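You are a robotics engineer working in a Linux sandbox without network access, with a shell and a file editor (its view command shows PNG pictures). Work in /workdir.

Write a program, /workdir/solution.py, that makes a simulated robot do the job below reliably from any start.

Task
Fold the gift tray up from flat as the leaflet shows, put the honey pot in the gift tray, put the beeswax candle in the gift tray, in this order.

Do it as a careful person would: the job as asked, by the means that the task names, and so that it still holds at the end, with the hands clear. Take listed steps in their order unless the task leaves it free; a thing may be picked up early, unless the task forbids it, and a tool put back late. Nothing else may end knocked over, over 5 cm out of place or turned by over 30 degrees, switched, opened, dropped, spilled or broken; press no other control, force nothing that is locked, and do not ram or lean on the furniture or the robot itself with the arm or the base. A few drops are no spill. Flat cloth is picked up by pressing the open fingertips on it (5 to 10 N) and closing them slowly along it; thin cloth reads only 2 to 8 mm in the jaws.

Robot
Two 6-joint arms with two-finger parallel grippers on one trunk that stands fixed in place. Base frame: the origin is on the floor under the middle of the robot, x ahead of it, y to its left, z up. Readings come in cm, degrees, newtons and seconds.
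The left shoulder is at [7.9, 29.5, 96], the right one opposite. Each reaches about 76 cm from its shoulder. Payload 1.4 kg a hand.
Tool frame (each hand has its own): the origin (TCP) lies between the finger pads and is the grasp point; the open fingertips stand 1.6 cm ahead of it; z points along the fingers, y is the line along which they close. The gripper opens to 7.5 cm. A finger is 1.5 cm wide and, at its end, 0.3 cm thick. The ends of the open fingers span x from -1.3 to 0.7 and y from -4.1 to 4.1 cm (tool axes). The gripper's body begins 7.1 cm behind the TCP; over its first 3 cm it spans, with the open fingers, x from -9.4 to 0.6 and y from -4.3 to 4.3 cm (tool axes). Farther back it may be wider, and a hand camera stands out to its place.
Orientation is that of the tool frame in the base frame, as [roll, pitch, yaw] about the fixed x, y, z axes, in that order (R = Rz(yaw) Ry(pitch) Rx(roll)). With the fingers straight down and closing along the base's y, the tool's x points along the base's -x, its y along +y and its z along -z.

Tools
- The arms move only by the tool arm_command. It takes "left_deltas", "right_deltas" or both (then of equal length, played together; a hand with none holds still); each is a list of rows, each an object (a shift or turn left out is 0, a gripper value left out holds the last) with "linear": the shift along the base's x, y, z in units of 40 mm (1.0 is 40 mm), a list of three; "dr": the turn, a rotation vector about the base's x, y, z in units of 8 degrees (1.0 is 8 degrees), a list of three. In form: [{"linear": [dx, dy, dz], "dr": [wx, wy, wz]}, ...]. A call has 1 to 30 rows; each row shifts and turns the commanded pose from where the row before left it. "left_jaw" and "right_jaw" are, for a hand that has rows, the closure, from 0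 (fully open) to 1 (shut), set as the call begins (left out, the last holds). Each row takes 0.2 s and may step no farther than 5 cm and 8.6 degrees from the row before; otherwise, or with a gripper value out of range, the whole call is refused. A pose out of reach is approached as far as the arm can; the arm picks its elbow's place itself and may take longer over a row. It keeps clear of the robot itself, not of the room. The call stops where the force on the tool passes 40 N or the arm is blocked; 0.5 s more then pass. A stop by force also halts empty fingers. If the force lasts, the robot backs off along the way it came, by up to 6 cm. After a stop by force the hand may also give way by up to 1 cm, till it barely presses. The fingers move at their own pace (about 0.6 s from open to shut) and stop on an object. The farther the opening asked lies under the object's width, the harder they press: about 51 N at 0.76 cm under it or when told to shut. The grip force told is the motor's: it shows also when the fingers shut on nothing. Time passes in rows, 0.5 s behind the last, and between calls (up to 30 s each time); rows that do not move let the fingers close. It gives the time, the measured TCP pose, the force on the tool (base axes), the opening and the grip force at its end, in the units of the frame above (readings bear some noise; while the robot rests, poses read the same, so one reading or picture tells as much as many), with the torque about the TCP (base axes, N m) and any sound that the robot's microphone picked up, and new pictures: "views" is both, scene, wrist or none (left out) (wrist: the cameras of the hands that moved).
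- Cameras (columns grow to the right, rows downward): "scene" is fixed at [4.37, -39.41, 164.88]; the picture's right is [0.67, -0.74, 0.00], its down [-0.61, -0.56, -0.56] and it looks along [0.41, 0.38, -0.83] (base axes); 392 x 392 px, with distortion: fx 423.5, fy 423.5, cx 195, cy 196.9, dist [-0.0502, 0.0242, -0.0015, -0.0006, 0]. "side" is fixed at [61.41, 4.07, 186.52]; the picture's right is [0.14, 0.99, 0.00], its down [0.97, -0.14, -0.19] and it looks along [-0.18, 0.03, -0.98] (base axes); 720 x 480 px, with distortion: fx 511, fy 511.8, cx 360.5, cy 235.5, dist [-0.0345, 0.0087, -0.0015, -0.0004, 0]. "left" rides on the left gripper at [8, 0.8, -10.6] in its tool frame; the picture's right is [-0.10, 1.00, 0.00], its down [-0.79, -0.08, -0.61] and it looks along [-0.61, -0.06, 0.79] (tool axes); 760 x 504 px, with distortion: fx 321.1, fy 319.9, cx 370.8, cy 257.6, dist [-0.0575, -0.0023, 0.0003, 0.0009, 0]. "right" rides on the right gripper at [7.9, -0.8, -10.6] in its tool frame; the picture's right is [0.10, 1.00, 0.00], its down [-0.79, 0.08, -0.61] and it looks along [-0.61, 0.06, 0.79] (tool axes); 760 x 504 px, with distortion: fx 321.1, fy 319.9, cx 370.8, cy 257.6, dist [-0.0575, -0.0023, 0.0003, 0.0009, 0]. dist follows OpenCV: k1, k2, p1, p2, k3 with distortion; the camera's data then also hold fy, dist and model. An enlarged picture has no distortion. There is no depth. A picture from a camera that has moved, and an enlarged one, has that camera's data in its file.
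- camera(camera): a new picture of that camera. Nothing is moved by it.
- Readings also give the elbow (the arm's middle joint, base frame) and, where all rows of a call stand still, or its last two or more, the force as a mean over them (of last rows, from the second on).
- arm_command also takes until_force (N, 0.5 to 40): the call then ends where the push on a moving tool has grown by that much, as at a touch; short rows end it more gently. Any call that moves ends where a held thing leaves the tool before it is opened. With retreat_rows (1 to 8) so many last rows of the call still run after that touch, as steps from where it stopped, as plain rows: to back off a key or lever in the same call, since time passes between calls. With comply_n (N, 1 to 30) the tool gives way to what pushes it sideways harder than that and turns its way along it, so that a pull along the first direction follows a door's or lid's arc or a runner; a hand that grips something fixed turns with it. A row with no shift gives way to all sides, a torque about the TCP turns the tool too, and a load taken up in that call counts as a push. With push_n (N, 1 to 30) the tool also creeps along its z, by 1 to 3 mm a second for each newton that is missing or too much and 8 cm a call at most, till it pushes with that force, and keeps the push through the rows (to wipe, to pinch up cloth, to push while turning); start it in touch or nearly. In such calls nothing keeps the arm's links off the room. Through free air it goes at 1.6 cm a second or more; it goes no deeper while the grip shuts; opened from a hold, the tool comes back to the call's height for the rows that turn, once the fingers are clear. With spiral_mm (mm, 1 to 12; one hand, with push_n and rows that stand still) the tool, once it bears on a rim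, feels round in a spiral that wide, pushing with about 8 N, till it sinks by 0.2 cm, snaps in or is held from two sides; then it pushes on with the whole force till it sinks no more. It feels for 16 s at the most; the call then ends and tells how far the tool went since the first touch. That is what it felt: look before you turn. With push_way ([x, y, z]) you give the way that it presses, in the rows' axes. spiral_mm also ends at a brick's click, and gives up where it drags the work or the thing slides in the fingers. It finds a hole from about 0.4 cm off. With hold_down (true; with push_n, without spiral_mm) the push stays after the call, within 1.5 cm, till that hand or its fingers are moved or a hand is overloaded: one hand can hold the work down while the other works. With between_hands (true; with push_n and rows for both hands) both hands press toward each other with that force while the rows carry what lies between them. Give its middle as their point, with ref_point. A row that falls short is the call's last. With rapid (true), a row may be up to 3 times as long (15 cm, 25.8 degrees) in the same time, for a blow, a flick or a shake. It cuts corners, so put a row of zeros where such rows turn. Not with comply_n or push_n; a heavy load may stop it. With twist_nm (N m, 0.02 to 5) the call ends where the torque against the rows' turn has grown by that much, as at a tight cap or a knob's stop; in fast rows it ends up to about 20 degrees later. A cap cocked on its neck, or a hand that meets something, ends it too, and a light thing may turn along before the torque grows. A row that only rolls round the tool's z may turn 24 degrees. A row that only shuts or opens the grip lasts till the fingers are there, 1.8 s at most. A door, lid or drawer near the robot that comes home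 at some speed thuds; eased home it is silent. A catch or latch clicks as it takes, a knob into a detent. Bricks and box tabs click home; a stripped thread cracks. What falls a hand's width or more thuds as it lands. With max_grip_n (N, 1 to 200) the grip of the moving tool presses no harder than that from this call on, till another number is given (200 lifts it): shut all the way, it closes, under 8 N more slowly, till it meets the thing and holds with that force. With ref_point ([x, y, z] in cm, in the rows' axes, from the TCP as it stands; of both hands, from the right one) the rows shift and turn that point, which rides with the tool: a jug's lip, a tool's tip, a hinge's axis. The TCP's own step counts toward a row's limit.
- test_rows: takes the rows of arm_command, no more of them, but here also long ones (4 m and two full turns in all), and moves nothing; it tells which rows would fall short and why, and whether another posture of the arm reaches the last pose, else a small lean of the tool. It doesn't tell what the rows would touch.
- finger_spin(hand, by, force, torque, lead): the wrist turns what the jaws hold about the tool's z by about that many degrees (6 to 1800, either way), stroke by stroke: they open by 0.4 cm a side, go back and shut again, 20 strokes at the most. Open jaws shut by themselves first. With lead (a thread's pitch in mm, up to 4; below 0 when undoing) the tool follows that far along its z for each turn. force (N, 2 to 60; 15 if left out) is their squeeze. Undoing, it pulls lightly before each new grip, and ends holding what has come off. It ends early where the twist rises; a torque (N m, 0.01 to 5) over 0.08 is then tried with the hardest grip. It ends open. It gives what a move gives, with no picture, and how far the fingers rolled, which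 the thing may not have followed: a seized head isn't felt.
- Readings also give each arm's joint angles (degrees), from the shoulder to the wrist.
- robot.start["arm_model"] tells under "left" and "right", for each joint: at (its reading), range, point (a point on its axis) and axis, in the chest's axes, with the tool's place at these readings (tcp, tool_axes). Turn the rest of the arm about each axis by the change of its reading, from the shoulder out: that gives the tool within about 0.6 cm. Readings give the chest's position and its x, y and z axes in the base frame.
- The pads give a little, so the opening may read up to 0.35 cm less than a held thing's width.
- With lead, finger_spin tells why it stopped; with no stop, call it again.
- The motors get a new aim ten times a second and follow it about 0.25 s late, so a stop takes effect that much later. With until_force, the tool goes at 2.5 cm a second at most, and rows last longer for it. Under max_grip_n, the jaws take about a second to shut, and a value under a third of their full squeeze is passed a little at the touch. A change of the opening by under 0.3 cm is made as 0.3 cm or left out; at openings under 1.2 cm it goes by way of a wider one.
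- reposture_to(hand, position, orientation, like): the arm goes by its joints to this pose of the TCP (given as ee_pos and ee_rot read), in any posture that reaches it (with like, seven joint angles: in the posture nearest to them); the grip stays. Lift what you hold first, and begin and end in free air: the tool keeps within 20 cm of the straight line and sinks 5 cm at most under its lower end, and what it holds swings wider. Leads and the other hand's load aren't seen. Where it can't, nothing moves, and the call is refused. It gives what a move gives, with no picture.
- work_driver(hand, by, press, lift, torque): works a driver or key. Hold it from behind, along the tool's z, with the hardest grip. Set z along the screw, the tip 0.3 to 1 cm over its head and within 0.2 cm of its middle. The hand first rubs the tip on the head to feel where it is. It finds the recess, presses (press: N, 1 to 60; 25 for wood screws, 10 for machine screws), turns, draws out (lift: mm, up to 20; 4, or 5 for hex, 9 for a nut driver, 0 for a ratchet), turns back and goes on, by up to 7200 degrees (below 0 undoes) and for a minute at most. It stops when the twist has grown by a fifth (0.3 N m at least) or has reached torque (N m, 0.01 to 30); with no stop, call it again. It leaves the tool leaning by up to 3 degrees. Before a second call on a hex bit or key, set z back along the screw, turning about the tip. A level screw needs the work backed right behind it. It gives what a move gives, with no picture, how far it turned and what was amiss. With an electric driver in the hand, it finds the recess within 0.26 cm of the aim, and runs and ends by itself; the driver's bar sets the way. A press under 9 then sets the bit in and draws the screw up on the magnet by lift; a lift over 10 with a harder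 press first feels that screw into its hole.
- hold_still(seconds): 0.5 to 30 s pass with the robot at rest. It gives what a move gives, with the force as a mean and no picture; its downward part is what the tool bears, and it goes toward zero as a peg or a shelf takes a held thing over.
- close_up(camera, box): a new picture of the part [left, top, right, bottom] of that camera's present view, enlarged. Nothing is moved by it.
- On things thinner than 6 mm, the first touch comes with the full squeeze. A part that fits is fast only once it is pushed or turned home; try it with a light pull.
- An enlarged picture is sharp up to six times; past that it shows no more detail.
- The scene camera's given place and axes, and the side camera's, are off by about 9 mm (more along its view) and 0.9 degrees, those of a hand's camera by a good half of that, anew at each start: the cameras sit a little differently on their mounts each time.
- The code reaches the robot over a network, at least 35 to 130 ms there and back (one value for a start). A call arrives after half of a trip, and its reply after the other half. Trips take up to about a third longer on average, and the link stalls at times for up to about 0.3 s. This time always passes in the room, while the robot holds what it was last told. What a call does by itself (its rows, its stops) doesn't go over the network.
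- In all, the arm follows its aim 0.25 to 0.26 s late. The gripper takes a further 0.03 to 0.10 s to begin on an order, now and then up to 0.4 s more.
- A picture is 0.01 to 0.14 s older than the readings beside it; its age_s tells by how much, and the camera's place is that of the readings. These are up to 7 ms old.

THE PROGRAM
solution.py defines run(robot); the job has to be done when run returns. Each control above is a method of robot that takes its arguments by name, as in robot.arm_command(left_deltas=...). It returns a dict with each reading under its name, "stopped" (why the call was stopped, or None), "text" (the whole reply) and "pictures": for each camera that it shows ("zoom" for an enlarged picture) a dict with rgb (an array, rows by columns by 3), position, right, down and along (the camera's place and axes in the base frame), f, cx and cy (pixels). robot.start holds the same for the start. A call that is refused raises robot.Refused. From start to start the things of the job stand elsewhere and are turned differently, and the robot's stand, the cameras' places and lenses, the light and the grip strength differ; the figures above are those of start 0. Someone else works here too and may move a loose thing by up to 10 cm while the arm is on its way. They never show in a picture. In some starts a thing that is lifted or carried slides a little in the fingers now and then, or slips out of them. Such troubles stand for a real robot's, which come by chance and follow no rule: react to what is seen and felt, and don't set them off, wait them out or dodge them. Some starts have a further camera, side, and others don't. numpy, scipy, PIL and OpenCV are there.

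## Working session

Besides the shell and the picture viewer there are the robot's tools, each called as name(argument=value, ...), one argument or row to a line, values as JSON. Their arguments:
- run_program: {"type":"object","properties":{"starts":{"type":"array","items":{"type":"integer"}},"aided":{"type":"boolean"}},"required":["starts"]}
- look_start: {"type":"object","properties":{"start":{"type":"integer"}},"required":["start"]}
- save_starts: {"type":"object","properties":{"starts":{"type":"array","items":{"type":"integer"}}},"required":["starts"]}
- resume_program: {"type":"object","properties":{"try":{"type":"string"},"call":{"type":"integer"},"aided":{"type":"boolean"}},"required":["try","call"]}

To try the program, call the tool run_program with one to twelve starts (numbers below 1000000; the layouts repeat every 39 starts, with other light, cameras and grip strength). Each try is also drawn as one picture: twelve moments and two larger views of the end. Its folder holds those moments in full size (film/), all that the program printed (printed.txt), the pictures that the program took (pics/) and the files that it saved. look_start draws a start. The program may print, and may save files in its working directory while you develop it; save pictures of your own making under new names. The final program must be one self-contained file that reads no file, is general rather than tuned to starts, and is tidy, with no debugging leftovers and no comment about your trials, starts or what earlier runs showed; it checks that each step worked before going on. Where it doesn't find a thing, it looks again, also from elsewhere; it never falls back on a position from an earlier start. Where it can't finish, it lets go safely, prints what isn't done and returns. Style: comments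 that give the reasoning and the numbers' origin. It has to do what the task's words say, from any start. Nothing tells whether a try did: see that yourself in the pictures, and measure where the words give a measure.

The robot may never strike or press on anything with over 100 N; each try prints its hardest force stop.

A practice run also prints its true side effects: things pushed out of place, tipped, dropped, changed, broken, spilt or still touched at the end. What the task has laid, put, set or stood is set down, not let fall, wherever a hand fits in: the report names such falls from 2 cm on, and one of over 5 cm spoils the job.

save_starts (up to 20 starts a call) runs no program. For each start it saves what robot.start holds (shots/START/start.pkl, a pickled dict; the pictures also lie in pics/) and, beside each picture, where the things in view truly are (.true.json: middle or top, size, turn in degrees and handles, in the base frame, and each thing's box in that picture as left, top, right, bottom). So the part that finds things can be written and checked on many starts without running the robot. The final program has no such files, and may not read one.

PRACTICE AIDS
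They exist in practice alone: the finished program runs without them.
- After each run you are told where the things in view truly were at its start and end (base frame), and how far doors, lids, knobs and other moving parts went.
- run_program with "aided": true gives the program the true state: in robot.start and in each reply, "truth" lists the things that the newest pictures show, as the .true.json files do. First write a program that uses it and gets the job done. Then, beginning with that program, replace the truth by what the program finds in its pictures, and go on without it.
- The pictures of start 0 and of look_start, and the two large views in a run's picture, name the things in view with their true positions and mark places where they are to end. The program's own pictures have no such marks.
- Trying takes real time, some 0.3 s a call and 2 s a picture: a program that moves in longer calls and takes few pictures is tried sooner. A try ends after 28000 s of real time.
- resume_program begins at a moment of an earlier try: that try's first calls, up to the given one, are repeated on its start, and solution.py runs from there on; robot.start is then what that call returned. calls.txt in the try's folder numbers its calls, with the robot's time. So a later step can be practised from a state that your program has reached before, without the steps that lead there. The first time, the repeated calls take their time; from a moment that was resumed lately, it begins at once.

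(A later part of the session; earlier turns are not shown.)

run_program(
  starts=[78,79,81,82,83,85,97,101],
  aided=true,
)

```text
start 78: the program ran to its end; ended at 745 s after 430 calls; force stops 0; side effects: none; picture: runs/066_start78/film.png
truly, at the start (base frame, cm): gift tray middle [51.4, 8.2, 74.1], turned 42.0 degrees; honey pot middle [49.9, 48.1, 77.2], turned -69.0 degrees; gift tray inside top [51.1, 8.5, 74.3], turned 42.0 degrees; beeswax candle middle [48.4, -13.5, 76.7], turned -87.0 degrees; gift tray back wall middle [45.9, 14.4, 74.1], turned to -0.0 degrees (shut 90.0, open 0.0); gift tray left back ear middle [37.8, 7.0, 74.1], turned to 0.0 degrees (shut 90.0, open 0.0); gift tray right back ear middle [54.2, 21.6, 74.1], turned to -0.0 degrees (shut 90.0, open 0.0); gift tray left outer wall middle [42.8, 0.6, 74.1], turned to 0.0 degrees (shut 90.0, open 0.0); gift tray left wall top middle [40.6, -1.4, 74.1], turned to -0.0 degrees (shut 90.0, open 0.0); gift tray left inner wall middle [38.4, -3.3, 74.1], turned to -0.0 degrees (shut 90.0, open 0.0); gift tray right outer wall middle [60.0, 15.9, 74.1], turned to 0.0 degrees (shut 90.0, open 0.0); gift tray right wall top middle [62.2, 17.8, 74.1], turned to -0.0 degrees (shut 90.0, open 0.0); gift tray front wall middle [56.9, 2.0, 74.1], turned to -0.0 degrees (shut 90.0, open 0.0); gift tray right inner wall middle [64.4, 19.8, 74.1], turned to -0.0 degrees (shut 90.0, open 0.0); gift tray left front ear middle [48.6, -5.2, 74.1], turned to -0.0 degrees (shut 90.0, open 0.0); gift tray right front ear middle [65.0, 9.4, 74.1], turned to -0.0 degrees (shut 90.0, open 0.0)
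truly, at the end (base frame, cm): gift tray middle [38.3, 6.5, 74.1], turned 90.0 degrees; honey pot middle [38.4, 10.2, 77.5], turned -169.0 degrees; gift tray inside top [37.9, 6.5, 74.3], turned 90.0 degrees; beeswax candle middle [38.3, 3.0, 77.0], turned -86.0 degrees; gift tray right wall top middle [38.4, 15.0, 79.5], turned to 87.5 degrees (shut 90.0, open 0.0); gift tray left wall top middle [38.2, -2.0, 79.5], turned to 86.4 degrees (shut 90.0, open 0.0); gift tray right outer wall middle [38.4, 15.4, 76.8], turned to 89.5 degrees (shut 90.0, open 0.0); gift tray left outer wall middle [38.2, -2.4, 76.8], turned to 89.5 degrees (shut 90.0, open 0.0); gift tray right inner wall middle [38.4, 14.6, 76.9], turned to 91.7 degrees (shut 90.0, open 0.0); gift tray right back ear middle [35.2, 15.0, 76.7], turned to 89.5 degrees (shut 90.0, open 0.0); gift tray left inner wall middle [38.2, -1.6, 76.9], turned to 92.8 degrees (shut 90.0, open 0.0); gift tray left back ear middle [35.0, -2.0, 76.7], turned to 89.5 degrees (shut 90.0, open 0.0); gift tray right front ear middle [41.6, 15.0, 76.7], turned to 89.5 degrees (shut 90.0, open 0.0); gift tray left front ear middle [41.4, -2.0, 76.7], turned to 89.5 degrees (shut 90.0, open 0.0); gift tray back wall middle [32.6, 6.5, 76.8], turned to 89.4 degrees (shut 90.0, open 0.0); gift tray front wall middle [44.0, 6.5, 76.8], turned to 89.6 degrees (shut 90.0, open 0.0)
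truly, parts that move: gift tray back wall turns from 90 (shut) to 0 (open) degrees: -0 at the start, -0 to 147.6 on the way, 89.4 at the end; gift tray left back ear turns from 90 (shut) to 0 (open) degrees: 0 at the start, -30.9 to 156.6 on the way, 89.5 at the end; gift tray right back ear turns from 90 (shut) to 0 (open) degrees: -0 at the start, -30.9 to 156 on the way, 89.5 at the end; gift tray left outer wall turns from 90 (shut) to 0 (open) degrees: 0 at the start, -4.1 to 90.5 on the way, 89.5 at the end; gift tray left wall top turns from 90 (shut) to 0 (open) degrees: -0 at the start, -0 to 99.9 on the way, 86.4 at the end; gift tray left inner wall turns from 90 (shut) to 0 (open) degrees: -0 at the start, -0 to 108.7 on the way, 92.8 at the end; gift tray right outer wall turns from 90 (shut) to 0 (open) degrees: 0 at the start, 0 to 90.6 on the way, 89.5 at the end; gift tray right wall top turns from 90 (shut) to 0 (open) degrees: -0 at the start, -0 to 99.7 on the way, 87.5 at the end
roll_end: no posture was found to roll an end
roll_end: no posture was found to roll an end
finished after 21 steps

start 79: the program ran to its end; ended at 790 s after 442 calls; force stops 0; side effects: none; picture: runs/066_start79/film.png
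truly, at the start (base frame, cm): gift tray middle [45.4, 2.8, 74.1], turned -108.0 degrees; honey pot middle [44.1, 29.0, 77.2], turned -73.0 degrees; gift tray inside top [45.7, 2.7, 74.3], turned -108.0 degrees; beeswax candle middle [44.5, -34.3, 76.7], turned -90.0 degrees; gift tray right front ear middle [34.2, -5.1, 74.1], turned to -0.0 degrees (shut 90.0, open 0.0); gift tray front wall middle [37.4, 5.4, 74.1], turned to -0.0 degrees (shut 90.0, open 0.0); gift tray right inner wall middle [40.0, -13.8, 74.1], turned to -0.0 degrees (shut 90.0, open 0.0); gift tray right wall top middle [40.9, -11.0, 74.1], turned to -0.0 degrees (shut 90.0, open 0.0); gift tray left front ear middle [40.9, 15.8, 74.1], turned to -0.0 degrees (shut 90.0, open 0.0); gift tray right outer wall middle [41.9, -8.1, 74.1], turned to 0.0 degrees (shut 90.0, open 0.0); gift tray left outer wall middle [48.9, 13.8, 74.1], turned to 0.0 degrees (shut 90.0, open 0.0); gift tray right back ear middle [49.8, -10.1, 74.1], turned to -0.0 degrees (shut 90.0, open 0.0); gift tray left wall top middle [49.8, 16.6, 74.1], turned to -0.0 degrees (shut 90.0, open 0.0); gift tray left inner wall middle [50.7, 19.4, 74.1], turned to -0.0 degrees (shut 90.0, open 0.0); gift tray back wall middle [53.3, 0.3, 74.1], turned to -0.0 degrees (shut 90.0, open 0.0); gift tray left back ear middle [56.5, 10.8, 74.1], turned to 0.0 degrees (shut 90.0, open 0.0)
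truly, at the end (base frame, cm): gift tray middle [37.9, -1.0, 74.1], turned -89.0 degrees; honey pot middle [37.9, 2.7, 77.5], turned -147.0 degrees; gift tray inside top [38.3, -1.0, 74.3], turned -89.0 degrees; beeswax candle middle [37.9, -4.7, 77.0], turned -68.0 degrees; gift tray right wall top middle [38.0, -9.5, 79.5], turned to 86.1 degrees (shut 90.0, open 0.0); gift tray left wall top middle [37.8, 7.6, 79.5], turned to 87.0 degrees (shut 90.0, open 0.0); gift tray right outer wall middle [38.0, -9.8, 76.8], turned to 89.5 degrees (shut 90.0, open 0.0); gift tray left outer wall middle [37.8, 7.9, 76.8], turned to 89.5 degrees (shut 90.0, open 0.0); gift tray right inner wall middle [38.0, -9.1, 76.9], turned to 93.1 degrees (shut 90.0, open 0.0); gift tray right front ear middle [34.8, -9.5, 76.7], turned to 89.5 degrees (shut 90.0, open 0.0); gift tray left inner wall middle [37.8, 7.2, 76.9], turned to 92.3 degrees (shut 90.0, open 0.0); gift tray left front ear middle [34.6, 7.5, 76.7], turned to 89.5 degrees (shut 90.0, open 0.0); gift tray left back ear middle [41.0, 7.6, 76.7], turned to 89.5 degrees (shut 90.0, open 0.0); gift tray right back ear middle [41.2, -9.4, 76.7], turned to 89.5 degrees (shut 90.0, open 0.0); gift tray front wall middle [32.2, -1.0, 76.8], turned to 89.4 degrees (shut 90.0, open 0.0); gift tray back wall middle [43.6, -0.9, 76.8], turned to 89.4 degrees (shut 90.0, open 0.0)
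truly, parts that move: gift tray right front ear turns from 90 (shut) to 0 (open) degrees: -0 at the start, -47.3 to 156.4 on the way, 89.5 at the end; gift tray front wall turns from 90 (shut) to 0 (open) degrees: -0 at the start, -0 to 151.8 on the way, 89.4 at the end; gift tray right inner wall turns from 90 (shut) to 0 (open) degrees: -0 at the start, -0 to 111.9 on the way, 93.1 at the end; gift tray right wall top turns from 90 (shut) to 0 (open) degrees: -0 at the start, -0.1 to 99.8 on the way, 86.1 at the end; gift tray left front ear turns from 90 (shut) to 0 (open) degrees: -0 at the start, -47.3 to 156.3 on the way, 89.5 at the end; gift tray right outer wall turns from 90 (shut) to 0 (open) degrees: 0 at the start, -3.9 to 90.5 on the way, 89.5 at the end; gift tray left outer wall turns from 90 (shut) to 0 (open) degrees: 0 at the start, 0 to 90.5 on the way, 89.5 at the end; gift tray right back ear turns from 90 (shut) to 0 (open) degrees: -0 at the start, -33.7 to 155.1 on the way, 89.5 at the end
review: a move ended early (right hand out of reach, approached as far as the arm can)
finished after 22 steps

start 81: the program ran to its end; ended at 828 s after 475 calls; force stops 0; side effects: none; picture: runs/066_start81/film.png
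truly, at the start (base frame, cm): gift tray middle [39.7, -2.0, 74.1], turned 68.0 degrees; honey pot middle [46.1, 36.5, 77.2], turned -99.0 degrees; gift tray inside top [39.3, -1.9, 74.3], turned 68.0 degrees; beeswax candle middle [44.3, -27.4, 76.7], turned -88.0 degrees; gift tray left back ear middle [28.0, -9.2, 74.1], turned to 0.0 degrees (shut 90.0, open 0.0); gift tray left outer wall middle [35.4, -12.7, 74.1], turned to 0.0 degrees (shut 90.0, open 0.0); gift tray left wall top middle [34.3, -15.5, 74.1], turned to -0.0 degrees (shut 90.0, open 0.0); gift tray left inner wall middle [33.2, -18.2, 74.1], turned to -0.0 degrees (shut 90.0, open 0.0); gift tray back wall middle [32.0, 1.0, 74.1], turned to -0.0 degrees (shut 90.0, open 0.0); gift tray left front ear middle [43.2, -15.2, 74.1], turned to -0.0 degrees (shut 90.0, open 0.0); gift tray front wall middle [47.4, -5.1, 74.1], turned to -0.0 degrees (shut 90.0, open 0.0); gift tray right back ear middle [36.1, 11.2, 74.1], turned to -0.0 degrees (shut 90.0, open 0.0); gift tray right outer wall middle [43.9, 8.7, 74.1], turned to 0.0 degrees (shut 90.0, open 0.0); gift tray right wall top middle [45.0, 11.4, 74.1], turned to -0.0 degrees (shut 90.0, open 0.0); gift tray right inner wall middle [46.1, 14.2, 74.1], turned to -0.0 degrees (shut 90.0, open 0.0); gift tray right front ear middle [51.3, 5.1, 74.1], turned to -0.0 degrees (shut 90.0, open 0.0)
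truly, at the end (base frame, cm): gift tray middle [38.1, 0.0, 74.1], turned 87.0 degrees; honey pot middle [38.4, 3.2, 77.5], turned 161.0 degrees; gift tray inside top [37.7, 0.0, 74.3], turned 87.0 degrees; beeswax candle middle [38.1, -3.4, 77.0], turned -87.0 degrees; gift tray left wall top middle [37.6, -8.5, 79.5], turned to 86.1 degrees (shut 90.0, open 0.0); gift tray right wall top middle [38.5, 8.5, 79.5], turned to 88.0 degrees (shut 90.0, open 0.0); gift tray left outer wall middle [37.6, -8.8, 76.8], turned to 89.5 degrees (shut 90.0, open 0.0); gift tray left inner wall middle [37.6, -8.1, 76.9], turned to 93.1 degrees (shut 90.0, open 0.0); gift tray right outer wall middle [38.6, 8.9, 76.8], turned to 89.5 degrees (shut 90.0, open 0.0); gift tray left back ear middle [34.5, -8.3, 76.6], turned to 89.5 degrees (shut 90.0, open 0.0); gift tray right inner wall middle [38.5, 8.2, 76.9], turned to 91.2 degrees (shut 90.0, open 0.0); gift tray right back ear middle [35.4, 8.7, 76.6], turned to 89.5 degrees (shut 90.0, open 0.0); gift tray right front ear middle [41.7, 8.4, 76.7], turned to 89.5 degrees (shut 90.0, open 0.0); gift tray back wall middle [32.5, 0.3, 76.8], turned to 90.6 degrees (shut 90.0, open 0.0); gift tray front wall middle [43.7, -0.3, 76.8], turned to 89.4 degrees (shut 90.0, open 0.0); gift tray leaflet middle [71.5, 7.9, 87.3], turned -87.0 degrees
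truly, parts that move: gift tray left back ear turns from 90 (shut) to 0 (open) degrees: 0 at the start, -69.3 to 156.3 on the way, 89.5 at the end; gift tray left outer wall turns from 90 (shut) to 0 (open) degrees: 0 at the start, -4.3 to 90.6 on the way, 89.5 at the end; gift tray left wall top turns from 90 (shut) to 0 (open) degrees: -0 at the start, -0 to 99.8 on the way, 86.1 at the end; gift tray left inner wall turns from 90 (shut) to 0 (open) degrees: -0 at the start, -0 to 111.8 on the way, 93.1 at the end; gift tray back wall turns from 90 (shut) to 0 (open) degrees: -0 at the start, -0 to 158.1 on the way, 90.6 at the end; gift tray left front ear turns from 90 (shut) to 0 (open) degrees: -0 at the start, -70.8 to 153.2 on the way, 89.5 at the end; gift tray front wall turns from 90 (shut) to 0 (open) degrees: -0 at the start, -0 to 158.7 on the way, 89.4 at the end; gift tray right back ear turns from 90 (shut) to 0 (open) degrees: -0 at the start, -69.3 to 157.3 on the way, 89.5 at the end
review: a move ended early (left hand out of reach, approached as far as the arm can)
raise_end: the fingers missed the card
raise_end: the fingers missed the card
shift_tray: the fingers missed the card
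finished after 23 steps

start 82: the program ran to its end; ended at 759 s after 411 calls; force stops 0; side effects: none; picture: runs/066_start82/film.png
truly, at the start (base frame, cm): gift tray middle [43.8, 6.3, 74.1], turned 67.0 degrees; honey pot middle [48.1, 33.7, 77.2], turned -61.0 degrees; gift tray inside top [43.4, 6.5, 74.3], turned 67.0 degrees; beeswax candle middle [44.6, -26.6, 76.7], turned -85.0 degrees; gift tray left inner wall middle [37.1, -9.7, 74.1], turned to -0.0 degrees (shut 90.0, open 0.0); gift tray left wall top middle [38.2, -7.0, 74.1], turned to -0.0 degrees (shut 90.0, open 0.0); gift tray left back ear middle [32.0, -0.6, 74.1], turned to 0.0 degrees (shut 90.0, open 0.0); gift tray left outer wall middle [39.3, -4.3, 74.1], turned to 0.0 degrees (shut 90.0, open 0.0); gift tray left front ear middle [47.1, -6.9, 74.1], turned to -0.0 degrees (shut 90.0, open 0.0); gift tray back wall middle [36.1, 9.6, 74.1], turned to -0.0 degrees (shut 90.0, open 0.0); gift tray front wall middle [51.5, 3.1, 74.1], turned to -0.0 degrees (shut 90.0, open 0.0); gift tray right back ear middle [40.5, 19.6, 74.1], turned to -0.0 degrees (shut 90.0, open 0.0); gift tray right outer wall middle [48.2, 16.9, 74.1], turned to 0.0 degrees (shut 90.0, open 0.0); gift tray right front ear middle [55.6, 13.3, 74.1], turned to -0.0 degrees (shut 90.0, open 0.0); gift tray right wall top middle [49.4, 19.7, 74.1], turned to -0.0 degrees (shut 90.0, open 0.0); gift tray right inner wall middle [50.5, 22.4, 74.1], turned to -0.0 degrees (shut 90.0, open 0.0)
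truly, at the end (base frame, cm): gift tray middle [38.2, -0.4, 74.1], turned 91.0 degrees; honey pot middle [38.3, 2.8, 77.5], turned -142.0 degrees; gift tray inside top [37.8, -0.4, 74.3], turned 91.0 degrees; beeswax candle middle [38.2, -4.0, 77.0], turned -66.0 degrees; gift tray right wall top middle [38.1, 8.2, 79.4], turned to 93.5 degrees (shut 90.0, open 0.0); gift tray left wall top middle [38.2, -8.9, 79.5], turned to 85.6 degrees (shut 90.0, open 0.0); gift tray right outer wall middle [38.1, 8.5, 76.8], turned to 89.5 degrees (shut 90.0, open 0.0); gift tray left outer wall middle [38.2, -9.2, 76.8], turned to 89.5 degrees (shut 90.0, open 0.0); gift tray right inner wall middle [38.1, 7.8, 76.8], turned to 85.8 degrees (shut 90.0, open 0.0); gift tray right back ear middle [34.9, 8.1, 76.7], turned to 89.5 degrees (shut 90.0, open 0.0); gift tray left inner wall middle [38.2, -8.5, 76.9], turned to 93.6 degrees (shut 90.0, open 0.0); gift tray left back ear middle [35.0, -8.9, 76.7], turned to 89.5 degrees (shut 90.0, open 0.0); gift tray right front ear middle [41.3, 8.2, 76.7], turned to 89.5 degrees (shut 90.0, open 0.0); gift tray left front ear middle [41.4, -8.8, 76.7], turned to 89.5 degrees (shut 90.0, open 0.0); gift tray back wall middle [32.5, -0.4, 76.8], turned to 89.4 degrees (shut 90.0, open 0.0); gift tray front wall middle [43.8, -0.3, 76.8], turned to 89.4 degrees (shut 90.0, open 0.0)
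truly, parts that move: gift tray left inner wall turns from 90 (shut) to 0 (open) degrees: -0 at the start, -0 to 111.1 on the way, 93.6 at the end; gift tray left wall top turns from 90 (shut) to 0 (open) degrees: -0 at the start, -0.2 to 99.8 on the way, 85.6 at the end; gift tray left back ear turns from 90 (shut) to 0 (open) degrees: 0 at the start, -30.8 to 155.5 on the way, 89.5 at the end; gift tray left outer wall turns from 90 (shut) to 0 (open) degrees: 0 at the start, -4 to 90.5 on the way, 89.5 at the end; gift tray left front ear turns from 90 (shut) to 0 (open) degrees: -0 at the start, -44.5 to 156.2 on the way, 89.5 at the end; gift tray back wall turns from 90 (shut) to 0 (open) degrees: -0 at the start, -0 to 147.6 on the way, 89.4 at the end; gift tray front wall turns from 90 (shut) to 0 (open) degrees: -0 at the start, -0 to 151.2 on the way, 89.4 at the end; gift tray right back ear turns from 90 (shut) to 0 (open) degrees: -0 at the start, -30.8 to 156.1 on the way, 89.5 at the end
finished after 20 steps

start 83: the program ran to its end; ended at 815 s after 499 calls; force stops 0; side effects: none; picture: runs/066_start83/film.png
truly, at the start (base frame, cm): gift tray middle [32.2, 11.4, 74.1], turned -67.0 degrees; honey pot middle [39.8, 35.5, 77.2], turned -59.0 degrees; gift tray inside top [32.6, 11.6, 74.3], turned -67.0 degrees; beeswax candle middle [39.9, -23.2, 76.7], turned -86.0 degrees; gift tray left wall top middle [26.5, 24.7, 74.1], turned to -0.0 degrees (shut 90.0, open 0.0); gift tray left outer wall middle [27.7, 22.0, 74.1], turned to 0.0 degrees (shut 90.0, open 0.0); gift tray right front ear middle [29.1, -1.9, 74.1], turned to -0.0 degrees (shut 90.0, open 0.0); gift tray left inner wall middle [25.3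, 27.4, 74.1], turned to -0.0 degrees (shut 90.0, open 0.0); gift tray left back ear middle [35.4, 24.7, 74.1], turned to 0.0 degrees (shut 90.0, open 0.0); gift tray right wall top middle [37.9, -1.9, 74.1], turned to -0.0 degrees (shut 90.0, open 0.0); gift tray right inner wall middle [39.1, -4.6, 74.1], turned to -0.0 degrees (shut 90.0, open 0.0); gift tray right outer wall middle [36.8, 0.9, 74.1], turned to 0.0 degrees (shut 90.0, open 0.0); gift tray left front ear middle [20.4, 18.3, 74.1], turned to -0.0 degrees (shut 90.0, open 0.0); gift tray back wall middle [39.8, 14.7, 74.1], turned to -0.0 degrees (shut 90.0, open 0.0); gift tray front wall middle [24.6, 8.1, 74.1], turned to -0.0 degrees (shut 90.0, open 0.0); gift tray right back ear middle [44.1, 4.6, 74.1], turned to -0.0 degrees (shut 90.0, open 0.0)
truly, at the end (base frame, cm): gift tray middle [40.0, 2.2, 74.1], turned 87.0 degrees; honey pot middle [40.3, 5.5, 77.5], turned -159.0 degrees; gift tray inside top [39.6, 2.2, 74.3], turned 87.0 degrees; beeswax candle middle [40.0, -0.8, 77.0], turned -86.0 degrees; gift tray left wall top middle [39.6, -6.3, 79.5], turned to 87.8 degrees (shut 90.0, open 0.0); gift tray right wall top middle [40.4, 10.7, 79.5], turned to 87.9 degrees (shut 90.0, open 0.0); gift tray left outer wall middle [39.6, -6.6, 76.8], turned to 89.5 degrees (shut 90.0, open 0.0); gift tray left inner wall middle [39.6, -5.9, 76.9], turned to 91.4 degrees (shut 90.0, open 0.0); gift tray left back ear middle [36.4, -6.1, 76.6], turned to 89.5 degrees (shut 90.0, open 0.0); gift tray right outer wall middle [40.4, 11.1, 76.8], turned to 89.5 degrees (shut 90.0, open 0.0); gift tray left front ear middle [42.8, -6.4, 76.7], turned to 89.5 degrees (shut 90.0, open 0.0); gift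 tray right inner wall middle [40.4, 10.4, 76.9], turned to 91.4 degrees (shut 90.0, open 0.0); gift tray right back ear middle [37.2, 10.9, 76.6], turned to 89.5 degrees (shut 90.0, open 0.0); gift tray right front ear middle [43.6, 10.6, 76.7], turned to 89.5 degrees (shut 90.0, open 0.0); gift tray back wall middle [34.4, 2.5, 76.8], turned to 90.6 degrees (shut 90.0, open 0.0); gift tray front wall middle [45.6, 2.0, 76.8], turned to 89.5 degrees (shut 90.0, open 0.0)
truly, parts that move: gift tray left wall top turns from 90 (shut) to 0 (open) degrees: -0 at the start, -0.1 to 99.8 on the way, 87.8 at the end; gift tray left outer wall turns from 90 (shut) to 0 (open) degrees: 0 at the start, -4.6 to 90.5 on the way, 89.5 at the end; gift tray right front ear turns from 90 (shut) to 0 (open) degrees: -0 at the start, -74.2 to 152.8 on the way, 89.5 at the end; gift tray left inner wall turns from 90 (shut) to 0 (open) degrees: -0 at the start, -0 to 110.4 on the way, 91.4 at the end; gift tray left back ear turns from 90 (shut) to 0 (open) degrees: 0 at the start, -66.1 to 157.5 on the way, 89.5 at the end; gift tray right wall top turns from 90 (shut) to 0 (open) degrees: -0 at the start, -0.4 to 99.9 on the way, 87.9 at the end; gift tray right inner wall turns from 90 (shut) to 0 (open) degrees: -0 at the start, -0 to 110.7 on the way, 91.4 at the end; gift tray right outer wall turns from 90 (shut) to 0 (open) degrees: 0 at the start, -0.2 to 90.5 on the way, 89.5 at the end
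turn_across: the fingers missed the card
fold_ear: no posture was found to fold an ear
fold_ear: no posture was found to fold an ear
finished after 25 steps

start 85: the program ran to its end; ended at 770 s after 434 calls; force stops 0; side effects: none; picture: runs/066_start85/film.png
truly, at the start (base frame, cm): gift tray middle [43.1, 14.0, 74.1], turned -80.0 degrees; honey pot middle [50.8, 44.1, 77.2], turned -120.0 degrees; gift tray inside top [43.5, 14.0, 74.3], turned -80.0 degrees; beeswax candle middle [45.0, -20.2, 76.7], turned -82.0 degrees; gift tray left front ear middle [33.1, 23.3, 74.1], turned to -0.0 degrees (shut 90.0, open 0.0); gift tray front wall middle [35.0, 12.5, 74.1], turned to -0.0 degrees (shut 90.0, open 0.0); gift tray left outer wall middle [41.1, 25.3, 74.1], turned to 0.0 degrees (shut 90.0, open 0.0); gift tray left wall top middle [40.5, 28.2, 74.1], turned to -0.0 degrees (shut 90.0, open 0.0); gift tray left inner wall middle [40.0, 31.1, 74.1], turned to -0.0 degrees (shut 90.0, open 0.0); gift tray right front ear middle [37.1, 1.7, 74.1], turned to -0.0 degrees (shut 90.0, open 0.0); gift tray left back ear middle [49.2, 26.2, 74.1], turned to 0.0 degrees (shut 90.0, open 0.0); gift tray back wall middle [51.3, 15.5, 74.1], turned to -0.0 degrees (shut 90.0, open 0.0); gift tray right outer wall middle [45.2, 2.6, 74.1], turned to 0.0 degrees (shut 90.0, open 0.0); gift tray right wall top middle [45.7, -0.3, 74.1], turned to -0.0 degrees (shut 90.0, open 0.0); gift tray right inner wall middle [46.3, -3.2, 74.1], turned to -0.0 degrees (shut 90.0, open 0.0); gift tray right back ear middle [53.1, 4.6, 74.1], turned to -0.0 degrees (shut 90.0, open 0.0)
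truly, at the end (base frame, cm): gift tray middle [36.1, 1.1, 74.1], turned 88.0 degrees; honey pot middle [36.1, 5.3, 77.5], turned 144.0 degrees; gift tray inside top [35.7, 1.1, 74.3], turned 88.0 degrees; beeswax candle middle [36.0, -2.4, 77.0], turned -82.0 degrees; gift tray left wall top middle [35.8, -7.4, 79.5], turned to 86.5 degrees (shut 90.0, open 0.0); gift tray right wall top middle [36.4, 9.6, 79.4], turned to 91.5 degrees (shut 90.0, open 0.0); gift tray right outer wall middle [36.4, 10.0, 76.8], turned to 89.5 degrees (shut 90.0, open 0.0); gift tray left outer wall middle [35.8, -7.7, 76.8], turned to 89.5 degrees (shut 90.0, open 0.0); gift tray left inner wall middle [35.8, -7.0, 76.9], turned to 92.8 degrees (shut 90.0, open 0.0); gift tray right inner wall middle [36.4, 9.3, 76.8], turned to 87.7 degrees (shut 90.0, open 0.0); gift tray right back ear middle [33.2, 9.7, 76.7], turned to 89.5 degrees (shut 90.0, open 0.0); gift tray left back ear middle [32.6, -7.3, 76.7], turned to 89.5 degrees (shut 90.0, open 0.0); gift tray left front ear middle [39.0, -7.5, 76.7], turned to 89.5 degrees (shut 90.0, open 0.0); gift tray right front ear middle [39.6, 9.5, 76.7], turned to 89.5 degrees (shut 90.0, open 0.0); gift tray back wall middle [30.4, 1.3, 76.8], turned to 89.4 degrees (shut 90.0, open 0.0); gift tray front wall middle [41.8, 0.9, 76.8], turned to 89.4 degrees (shut 90.0, open 0.0)
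truly, parts that move: gift tray left front ear turns from 90 (shut) to 0 (open) degrees: -0 at the start, -71.2 to 154.4 on the way, 89.5 at the end; gift tray front wall turns from 90 (shut) to 0 (open) degrees: -0 at the start, -0 to 158.9 on the way, 89.4 at the end; gift tray left outer wall turns from 90 (shut) to 0 (open) degrees: 0 at the start, -4.1 to 90.5 on the way, 89.5 at the end; gift tray left wall top turns from 90 (shut) to 0 (open) degrees: -0 at the start, -0 to 99.9 on the way, 86.5 at the end; gift tray left inner wall turns from 90 (shut) to 0 (open) degrees: -0 at the start, -0 to 111.9 on the way, 92.8 at the end; gift tray right front ear turns from 90 (shut) to 0 (open) degrees: -0 at the start, -71.2 to 151.6 on the way, 89.5 at the end; gift tray left back ear turns from 90 (shut) to 0 (open) degrees: 0 at the start, -41.1 to 156.5 on the way, 89.5 at the end; gift tray back wall turns from 90 (shut) to 0 (open) degrees: -0 at the start, -0 to 150.2 on the way, 89.4 at the end
finished after 21 steps

start 97: the program ran to its end; ended at 739 s after 436 calls; force stops 0; side effects: none; picture: runs/066_start97/film.png
truly, at the start (base frame, cm): gift tray middle [35.4, -4.9, 74.1], turned -138.0 degrees; honey pot middle [41.3, 34.0, 77.2], turned -74.0 degrees; gift tray inside top [35.7, -5.2, 74.3], turned -138.0 degrees; beeswax candle middle [44.7, -33.6, 76.7], turned -65.0 degrees; gift tray left front ear middle [38.0, 8.5, 74.1], turned to -0.0 degrees (shut 90.0, open 0.0); gift tray front wall middle [29.8, 1.2, 74.1], turned to -0.0 degrees (shut 90.0, open 0.0); gift tray left outer wall middle [43.9, 2.8, 74.1], turned to 0.0 degrees (shut 90.0, open 0.0); gift tray left wall top middle [46.1, 4.8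, 74.1], turned to -0.0 degrees (shut 90.0, open 0.0); gift tray left inner wall middle [48.3, 6.8, 74.1], turned to -0.0 degrees (shut 90.0, open 0.0); gift tray right front ear middle [21.8, -6.3, 74.1], turned to -0.0 degrees (shut 90.0, open 0.0); gift tray left back ear middle [49.0, -3.6, 74.1], turned to 0.0 degrees (shut 90.0, open 0.0); gift tray back wall middle [41.0, -11.1, 74.1], turned to -0.0 degrees (shut 90.0, open 0.0); gift tray right outer wall middle [26.9, -12.7, 74.1], turned to 0.0 degrees (shut 90.0, open 0.0); gift tray right wall top middle [24.7, -14.7, 74.1], turned to -0.0 degrees (shut 90.0, open 0.0); gift tray right back ear middle [32.8, -18.4, 74.1], turned to -0.0 degrees (shut 90.0, open 0.0); gift tray right inner wall middle [22.6, -16.7, 74.1], turned to -0.0 degrees (shut 90.0, open 0.0)
truly, at the end (base frame, cm): gift tray middle [39.8, -1.7, 74.1], turned -89.0 degrees; honey pot middle [39.8, 1.1, 77.5], turned -155.0 degrees; gift tray inside top [40.2, -1.6, 74.3], turned -89.0 degrees; beeswax candle middle [39.8, -5.4, 77.0], turned 15.0 degrees; gift tray left wall top middle [39.6, 6.9, 79.5], turned to 86.8 degrees (shut 90.0, open 0.0); gift tray right wall top middle [39.9, -10.2, 79.5], turned to 87.4 degrees (shut 90.0, open 0.0); gift tray left outer wall middle [39.6, 7.2, 76.8], turned to 89.5 degrees (shut 90.0, open 0.0); gift tray left inner wall middle [39.6, 6.5, 76.9], turned to 92.4 degrees (shut 90.0, open 0.0); gift tray left front ear middle [36.4, 6.8, 76.7], turned to 89.5 degrees (shut 90.0, open 0.0); gift tray right outer wall middle [40.0, -10.5, 76.8], turned to 89.5 degrees (shut 90.0, open 0.0); gift tray right front ear middle [36.7, -10.2, 76.7], turned to 89.5 degrees (shut 90.0, open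 0.0); gift tray right inner wall middle [39.9, -9.8, 76.9], turned to 91.9 degrees (shut 90.0, open 0.0); gift tray left back ear middle [42.8, 6.9, 76.7], turned to 89.5 degrees (shut 90.0, open 0.0); gift tray right back ear middle [43.1, -10.1, 76.7], turned to 89.5 degrees (shut 90.0, open 0.0); gift tray front wall middle [34.1, -1.8, 76.8], turned to 89.4 degrees (shut 90.0, open 0.0); gift tray back wall middle [45.4, -1.5, 76.8], turned to 89.4 degrees (shut 90.0, open 0.0)
truly, parts that move: gift tray left front ear turns from 90 (shut) to 0 (open) degrees: -0 at the start, -36.9 to 156 on the way, 89.5 at the end; gift tray front wall turns from 90 (shut) to 0 (open) degrees: -0 at the start, -0 to 149.1 on the way, 89.4 at the end; gift tray left outer wall turns from 90 (shut) to 0 (open) degrees: 0 at the start, 0 to 90.5 on the way, 89.5 at the end; gift tray left wall top turns from 90 (shut) to 0 (open) degrees: -0 at the start, -0 to 99.7 on the way, 86.8 at the end; gift tray left inner wall turns from 90 (shut) to 0 (open) degrees: -0 at the start, -0 to 111.6 on the way, 92.4 at the end; gift tray right front ear turns from 90 (shut) to 0 (open) degrees: -0 at the start, -36.9 to 155.7 on the way, 89.5 at the end; gift tray left back ear turns from 90 (shut) to 0 (open) degrees: 0 at the start, -29.5 to 154.5 on the way, 89.5 at the end; gift tray back wall turns from 90 (shut) to 0 (open) degrees: -0 at the start, -0 to 147.2 on the way, 89.4 at the end
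finished after 19 steps

start 101: the program ran to its end; ended at 831 s after 478 calls; force stops 1, the hardest at 40 N; side effects: none; picture: runs/066_start101/film.png
truly, at the start (base frame, cm): gift tray middle [33.9, 12.4, 74.1], turned -83.0 degrees; honey pot middle [43.3, 40.5, 77.2], turned -102.0 degrees; gift tray inside top [34.3, 12.5, 74.3], turned -83.0 degrees; beeswax candle middle [45.0, -23.7, 76.7], turned -66.0 degrees; gift tray left inner wall middle [31.9, 29.7, 74.1], turned to -0.0 degrees (shut 90.0, open 0.0); gift tray left wall top middle [32.3, 26.8, 74.1], turned to -0.0 degrees (shut 90.0, open 0.0); gift tray left front ear middle [24.6, 22.4, 74.1], turned to -0.0 degrees (shut 90.0, open 0.0); gift tray left outer wall middle [32.6, 23.8, 74.1], turned to 0.0 degrees (shut 90.0, open 0.0); gift tray left back ear middle [40.8, 24.3, 74.1], turned to 0.0 degrees (shut 90.0, open 0.0); gift tray right inner wall middle [35.9, -4.9, 74.1], turned to -0.0 degrees (shut 90.0, open 0.0); gift tray front wall middle [25.7, 11.5, 74.1], turned to -0.0 degrees (shut 90.0, open 0.0)
truly, at the end (base frame, cm): gift tray middle [37.6, 1.7, 74.1], turned 88.0 degrees; honey pot middle [37.8, 5.1, 77.5], turned 158.0 degrees; gift tray inside top [37.2, 1.7, 74.3], turned 88.0 degrees; beeswax candle middle [37.5, -1.6, 77.0], turned -66.0 degrees; gift tray left wall top middle [37.4, -6.8, 79.5], turned to 86.4 degrees (shut 90.0, open 0.0); gift tray right wall top middle [37.8, 10.2, 79.5], turned to 88.8 degrees (shut 90.0, open 0.0); gift tray left outer wall middle [37.4, -7.1, 76.8], turned to 89.5 degrees (shut 90.0, open 0.0); gift tray right outer wall middle [37.8, 10.6, 76.8], turned to 89.4 degrees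 (shut 90.0, open 0.0); gift tray left inner wall middle [37.4, -6.4, 76.9], turned to 92.8 degrees (shut 90.0, open 0.0); gift tray right inner wall middle [37.8, 9.8, 76.9], turned to 90.4 degrees (shut 90.0, open 0.0); gift tray right back ear middle [34.6, 10.3, 76.7], turned to 89.5 degrees (shut 90.0, open 0.0); gift tray left back ear middle [34.2, -6.7, 76.7], turned to 89.5 degrees (shut 90.0, open 0.0); gift tray left front ear middle [40.6, -6.9, 76.7], turned to 89.5 degrees (shut 90.0, open 0.0); gift tray right front ear middle [41.0, 10.1, 76.7], turned to 89.5 degrees (shut 90.0, open 0.0); gift tray back wall middle [31.9, 1.9, 76.8], turned to 89.4 degrees (shut 90.0, open 0.0); gift tray front wall middle [43.3, 1.6, 76.8], turned to 89.4 degrees (shut 90.0, open 0.0)
truly, parts that move: gift tray left inner wall turns from 90 (shut) to 0 (open) degrees: -0 at the start, -0 to 107.5 on the way, 92.8 at the end; gift tray left wall top turns from 90 (shut) to 0 (open) degrees: -0 at the start, -0 to 99.9 on the way, 86.4 at the end; gift tray left front ear turns from 90 (shut) to 0 (open) degrees: -0 at the start, -69.3 to 153.8 on the way, 89.5 at the end; gift tray left outer wall turns from 90 (shut) to 0 (open) degrees: 0 at the start, -3.6 to 90.5 on the way, 89.5 at the end; gift tray left back ear turns from 90 (shut) to 0 (open) degrees: 0 at the start, -51.3 to 156.3 on the way, 89.5 at the end; gift tray right inner wall turns from 90 (shut) to 0 (open) degrees: -0 at the start, -0 to 104.2 on the way, 90.4 at the end; gift tray front wall turns from 90 (shut) to 0 (open) degrees: -0 at the start, -0.1 to 158.3 on the way, 89.4 at the end; gift tray back wall turns from 90 (shut) to 0 (open) degrees: -0 at the start, -0 to 153 on the way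, 89.4 at the end
slide: a move ended early (stopped in row 15 (right hand): the force on the tool passed its limit at 40 N (the readings are from after the stop); the commanded pose is now the measured one)
finished after 21 steps
```

```bash
cd /workdir; ./sum.sh 066 | grep -v "put_in\|survey" | sed -E 's/\[stopped=[^]]*\]//; s/\[(left|right) hand out[^]]*\]/[oor]/g' | cut -c1-150
```

```text
## 066_start101
1@14 slide   **a move ended early (stopped in row 15 (right hand): the force on the tool passed its limit at 40 N (the readings are from a** (30.6,2.9
2@31 slide  (30.0,0.1) y-17.1
3@45 slide  (31.1,0.1) y-2.1
4@63 first_wall   W63/1 | W64/1
5@117 second_wall -1  W63/63 | W63/64
6@144 turn_across  (33.5,1.4) y43.5 W62/61 | W63/64
7@157 turn_across  (37.0,2.0) y89.3 W60/62 | W61/64
8@170 set_wall 1  W88/61 E-23/-23/1/0 | W89/64 E-24/-24/1/1
9@193 set_wall -1  W88/84 E-23/-23/-13/-12 | W89/86 E-24/-24/-11/-11
10@216 fold_ear 1 1  E88/-23/-12/-12 | E90/-24/-11/-11
11@234 set_wall -1  W89/90 E88/-22/-35/-36 | W89/92 E90/-24/-34/-34
12@257 fold_ear 1 -1  E89/-22/89/-35 | E90/-24/90/-34
13@275 fold_ear -1 1  E88/88/89/-36 | E90/91/90/-34
14@293 fold_ear -1 -1  E88/90/89/88 | E90/91/90/89
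15@311 raise_end 1  E89/90/89/86 O34/1/1/0/0/0 | E90/91/89/89 O33/1/1/0/0/0
16@326 raise_end -1  E88/91/89/87 O33/1/1/33/1/1 | E90/90/89/89 O33/1/1/33/1/1
17@341 roll_end 1 (left) click (37.6,1.7) y88.8 W88/88 O90/90/90/32/1/1 | W89/88 O89/89/90/32/1/1
18@385 roll_end -1 (left) click (37.6,1.8) y88.7 W89/89 O89/88/89/89/90/90 | W89/89 O89/89/90/90/86/93
FINISHED
## 066_start78
1@14 slide  (42.9,2.9) y15.0
2@28 slide  (37.2,3.7) y1.6
3@46 first_wall   W62/1 | W64/1
4@66 second_wall -1  W62/65 | W63/64
5@93 turn_across  (35.0,4.2) y89.8 W62/61 | W63/64
6@106 set_wall -1  W62/91 E0/-1/-39/-40 | W63/92 E1/0/-38/-38
7@129 set_wall 1  W87/90 E-12/-10/-39/-40 | W87/92 E-13/-13/-38/-38
8@152 fold_ear 1 1  E88/-10/-39/-40 | E90/-13/-38/-38
9@170 fold_ear 1 -1  E88/-11/89/-40 | E90/-13/90/-38
10@188 fold_ear -1 1  E88/91/89/-40 | E90/91/90/-38
11@206 fold_ear -1 -1  E88/91/89/88 | E90/91/90/90
12@224 raise_end 1  E89/91/89/87 O33/2/1/-1/0/1 | E90/91/89/90 O33/1/1/0/0/0
13@239 raise_end -1  E89/91/89/87 O33/2/1/32/1/2 | E90/90/89/89 O32/1/1/33/1/1
14@254 roll_end 1 (left) click (35.2,4.6) y89.2 W88/88 O89/90/90/32/1/2 | W88/90 O89/88/92/32/1/1
15@293 roll_end -1 **no posture was found to roll an end roll_end:1668 pin:1524 choose:2008 choose:1029** (35.2,4.5) y89.1 W88/88 O90/90/90/32/1/2 | W
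16@312 roll_end -1 **no posture was found to roll an end roll_end:1668 pin:1524 choose:2008 choose:1029** (35.2,4.5) y89.2 W88/88 O90/90/90/32/1/2 | W
17@331 shift_tray  
18@344 roll_end -1 (left) click (38.0,6.6) y89.8 W89/89 O89/90/90/89/90/90 | W89/90 O90/88/92/90/86/93
FINISHED
## 066_start79
1@14 slide  (38.8,-0.8) y37.0
2@28 slide  (35.3,-1.1) y23.5
3@42 slide  (33.2,-0.1) y12.7
4@56 slide  (32.0,-0.1) y1.5
5@74 first_wall   W63/1 | W64/1
6@96 second_wall -1  W62/63 | W63/64
7@123 turn_across  (34.6,-0.2) y46.2 W62/62 | W63/64
8@136 turn_across  (37.0,0.0) y89.9 W61/62 | W63/64
9@149 set_wall 1  W89/62 E-20/-20/1/0 | W89/64 E-21/-21/1/1
10@172 set_wall -1  W89/86 E-20/-20/-16/-16 | W88/87 E-21/-21/-15/-15
11@195 fold_ear 1 1  E88/-19/-16/-16 | E91/-21/-15/-15
12@213 fold_ear 1 -1  E89/-19/89/-16 | E91/-21/89/-15
13@231 fold_ear -1 1  E89/90/89/-16 | E91/91/89/-15
14@249 fold_ear -1 -1  E88/91/89/88 | E91/91/89/90
15@267 raise_end 1  E88/90/90/87 O32/1/1/0/1/1 | E90/91/88/90 O32/1/0/0/0/0
16@282 raise_end -1 [oor] **a move ended early (right hand out of reach, approached as far as the arm can) review:1207 travel:960**  E88/90/89/88 O31/
17@306 roll_end 1 click (37.4,-0.4) y91.3 W89/88 O90/90/90/32/2/1 | W89/88 O90/87/92/33/1/0
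18@342 roll_end -1 click (37.6,-0.3) y91.4 W89/89 O90/90/90/89/90/90 | W89/89 O90/87/92/90/86/93
FINISHED
## 066_start81
1@14 slide  (37.2,-0.2) y19.8
2@32 slide  (35.2,-0.6) y12.9
3@46 slide  (33.4,-0.0) y1.2
4@64 first_wall   W63/1 | W64/1
5@86 second_wall -1  W62/62 | W63/64
6@113 turn_across  (34.4,0.4) y43.6 W62/61 | W62/63
7@126 turn_across  (37.1,0.2) y88.8 W60/61 | W61/63
8@140 set_wall 1  W91/61 E-34/-34/1/0 | W92/63 E-36/-36/0/0
9@163 set_wall -1  W91/89 E-34/-34/-36/-37 | W92/91 E-36/-36/-35/-35
10@186 fold_ear 1 1  E89/-34/-37/-37 | E91/-36/-35/-35
11@204 fold_ear 1 -1  E89/-34/89/-36 | E91/-36/90/-35
12@222 fold_ear -1 1  E89/89/90/-36 | E91/91/90/-35
13@240 fold_ear -1 -1  E88/88/89/86 | E91/91/90/89
14@258 raise_end 1 [oor] **a move ended early (left hand out of reach, approached as far as the arm can) review:1207 travel:960**  E88/88/89/85 O33/1/
15@282 raise_end -1 **the fingers missed the card raise_end:1634 take:1416 pinch:1306**  E88/88/90/86 O32/2/2/1/0/0 | E90/91/89/89 O33/1/1/0/0/0
16@299 raise_end -1 **the fingers missed the card raise_end:1634 take:1416 pinch:1306**  E88/90/89/86 O32/2/2/1/0/0 | E90/91/89/89 O32/1/1/0/0/0
17@315 shift_tray  **the fingers missed the card shift_tray:1477 drag:1496 take:1416 pinch:1306** 
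18@330 raise_end -1  E89/91/89/86 O31/2/2/33/1/1 | E90/90/89/88 O32/1/1/34/1/1
19@345 roll_end 1 (left) click (39.0,0.6) y87.4 W90/88 O90/90/90/32/2/1 | W91/89 O90/88/91/33/1/1
20@383 roll_end -1 (left) click (39.1,0.6) y87.6 W89/89 O89/90/90/89/90/90 | W91/89 O90/88/91/90/86/93
FINISHED
## 066_start82
1@14 slide  (38.9,0.4) y28.6
2@28 slide  (34.5,-0.7) y13.7
3@42 slide  (32.6,0.1) y3.0
4@60 first_wall   W63/1 | W64/1
5@82 second_wall -1  W62/63 | W63/64
6@109 turn_across  (34.5,0.1) y44.7 W62/62 | W63/64
7@122 turn_across  (37.2,0.3) y89.6 W60/62 | W61/64
8@135 set_wall 1  W86/61 E-12/-10/1/1 | W87/64 E-13/-13/1/1
9@158 set_wall -1  W86/87 E-12/-10/-24/-24 | W87/89 E-13/-13/-22/-22
10@181 fold_ear 1 1  E89/-10/-23/-24 | E91/-13/-22/-22
11@199 fold_ear 1 -1  E89/-10/90/-24 | E91/-13/90/-22
12@217 fold_ear -1 1  E89/89/90/-24 | E91/90/90/-22
13@235 fold_ear -1 -1  E89/90/89/87 | E91/90/90/91
14@253 raise_end 1  E89/90/89/87 O32/1/1/0/0/1 | E90/90/89/91 O32/1/1/0/0/0
15@268 raise_end -1  E89/91/89/89 O31/2/1/33/1/2 | E90/90/89/90 O31/1/1/34/1/1
16@283 roll_end 1 click (37.8,0.0) y91.2 W88/88 O90/90/90/33/2/2 | W88/88 O90/94/86/33/1/1
17@325 roll_end -1 (left) click (38.0,-0.0) y91.0 W89/88 O89/90/90/89/90/90 | W89/89 O90/94/86/90/86/94
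FINISHED
## 066_start83
1@14 slide  (29.9,0.9) y-25.9
2@28 slide  (30.0,-0.5) y-11.3
3@42 slide  (31.1,0.0) y-1.8
4@60 first_wall   W63/1 | W64/1
5@108 second_wall -1  W63/65 | W64/64
6@137 turn_across  (33.1,1.3) y43.9 W63/62 | W63/64
7@150 turn_across  **the fingers missed the card turn_across:1471 drag:1496 take:1416 pinch:1306** (35.3,-2.1) y43.4 W54/61 | W54/63
8@166 turn_across  (35.0,1.3) y66.4 W54/61 | W55/63
9@180 turn_across  (36.2,2.7) y77.9 W53/59 | W55/62
10@196 set_wall 1  W90/60 E-29/-33/1/0 | W91/62 E-32/-32/0/1
11@219 set_wall -1  W90/91 E-30/-33/-39/-39 | W91/93 E-32/-32/-39/-39
12@242 fold_ear 1 1  E88/-33/-37/-40 | E91/-32/-39/-39
13@260 fold_ear 1 -1  E89/-32/88/-39 | E91/-32/89/-39
14@278 fold_ear -1 1 **no posture was found to fold an ear fold_ear:1591 pin:1524 choose:2008 choose:1029**  E89/-33/88/-40 | E91/-32/89/-39
15@288 fold_ear -1 1 **no posture was found to fold an ear fold_ear:1591 pin:1524 choose:2008 choose:1029**  E89/-32/88/-40 | E91/-32/89/-39
16@298 shift_tray  
17@311 fold_ear -1 1  E89/91/88/-41 | E91/91/89/-39
18@329 fold_ear -1 -1  E89/91/88/86 | E91/91/89/90
19@347 raise_end 1  E89/91/88/86 O32/1/3/-1/1/1 | E90/91/88/90 O33/1/1/0/0/0
20@362 raise_end -1  E89/91/88/87 O32/1/3/31/1/2 | E90/90/88/89 O33/1/1/32/1/1
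21@377 roll_end 1 (left) click (39.3,2.6) y87.6 W90/88 O90/90/90/30/2/2 | W91/90 O90/88/91/32/1/1
22@415 roll_end -1 click (39.4,2.6) y87.8 W89/89 O89/90/90/89/90/90 | W91/90 O90/88/91/90/88/91
FINISHED
## 066_start85
1@14 slide  (34.9,2.4) y-41.2
2@28 slide  (34.8,-0.1) y-15.5
3@42 slide  (32.5,-0.2) y-3.4
4@64 first_wall   W63/1 | W64/1
5@88 second_wall -1  W63/62 | W63/64
6@115 turn_across  (33.2,0.8) y41.6 W62/61 | W63/63
7@128 turn_across  (35.1,1.8) y89.8 W60/61 | W62/63
8@141 set_wall 1  W87/61 E-17/-16/1/0 | W88/63 E-18/-18/1/1
9@164 set_wall -1  W88/89 E-16/-16/-36/-36 | W88/91 E-18/-18/-35/-35
10@187 fold_ear 1 1  E88/-16/-36/-37 | E91/-18/-35/-35
11@205 fold_ear 1 -1  E89/-16/87/-36 | E91/-18/88/-35
12@223 fold_ear -1 1  E89/90/88/-36 | E91/91/88/-35
13@241 fold_ear -1 -1  E89/90/88/86 | E91/91/88/90
14@259 raise_end 1  E89/90/88/86 O33/2/1/0/1/1 | E90/91/87/90 O33/1/0/0/0/0
15@274 raise_end -1  E89/90/87/87 O32/2/1/33/1/1 | E90/90/87/89 O33/1/0/32/1/1
16@289 roll_end 1 click (35.8,1.2) y88.8 W88/88 O90/90/90/32/1/1 | W88/89 O90/92/88/32/1/1
17@332 roll_end -1 click (35.9,1.2) y88.3 W89/89 O89/91/91/89/90/90 | W89/89 O90/92/88/90/86/93
FINISHED
## 066_start97
1@14 slide  (31.5,-0.7) y3.3
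2@28 first_wall   W63/1 | W64/1
3@84 second_wall -1  W62/63 | W63/64
4@111 turn_across  (34.6,-0.6) y46.0 W62/62 | W63/64
5@124 turn_across  (37.2,-0.2) y89.8 W61/61 | W62/64
6@137 set_wall 1  W88/61 E-15/-15/1/1 | W88/64 E-16/-16/1/1
7@160 set_wall -1  W88/83 E-15/-15/-10/-11 | W88/85 E-16/-16/-9/-9
8@183 set_wall -1  W88/86 E-15/-15/-15/-15 | W88/88 E-16/-16/-14/-14
9@206 fold_ear 1 1  E89/-15/-15/-15 | E90/-16/-14/-14
10@224 fold_ear 1 -1  E89/-15/90/-14 | E90/-16/90/-14
11@242 fold_ear -1 1  E88/89/89/-15 | E90/90/90/-14
12@260 fold_ear -1 -1  E89/90/89/88 | E90/90/90/90
13@278 raise_end 1  E89/90/89/88 O32/1/1/0/1/1 | E90/90/89/90 O32/1/1/0/0/0
14@293 raise_end -1  E89/90/89/88 O31/2/2/33/1/2 | E90/90/89/89 O32/1/1/33/1/1
15@308 roll_end 1 click (38.3,-0.6) y92.0 W88/88 O90/90/90/32/2/2 | W88/88 O89/87/92/33/1/1
16@344 roll_end -1 (left) click (38.3,-0.6) y92.0 W89/89 O89/90/90/89/90/90 | W89/89 O90/87/92/90/88/92
FINISHED
```

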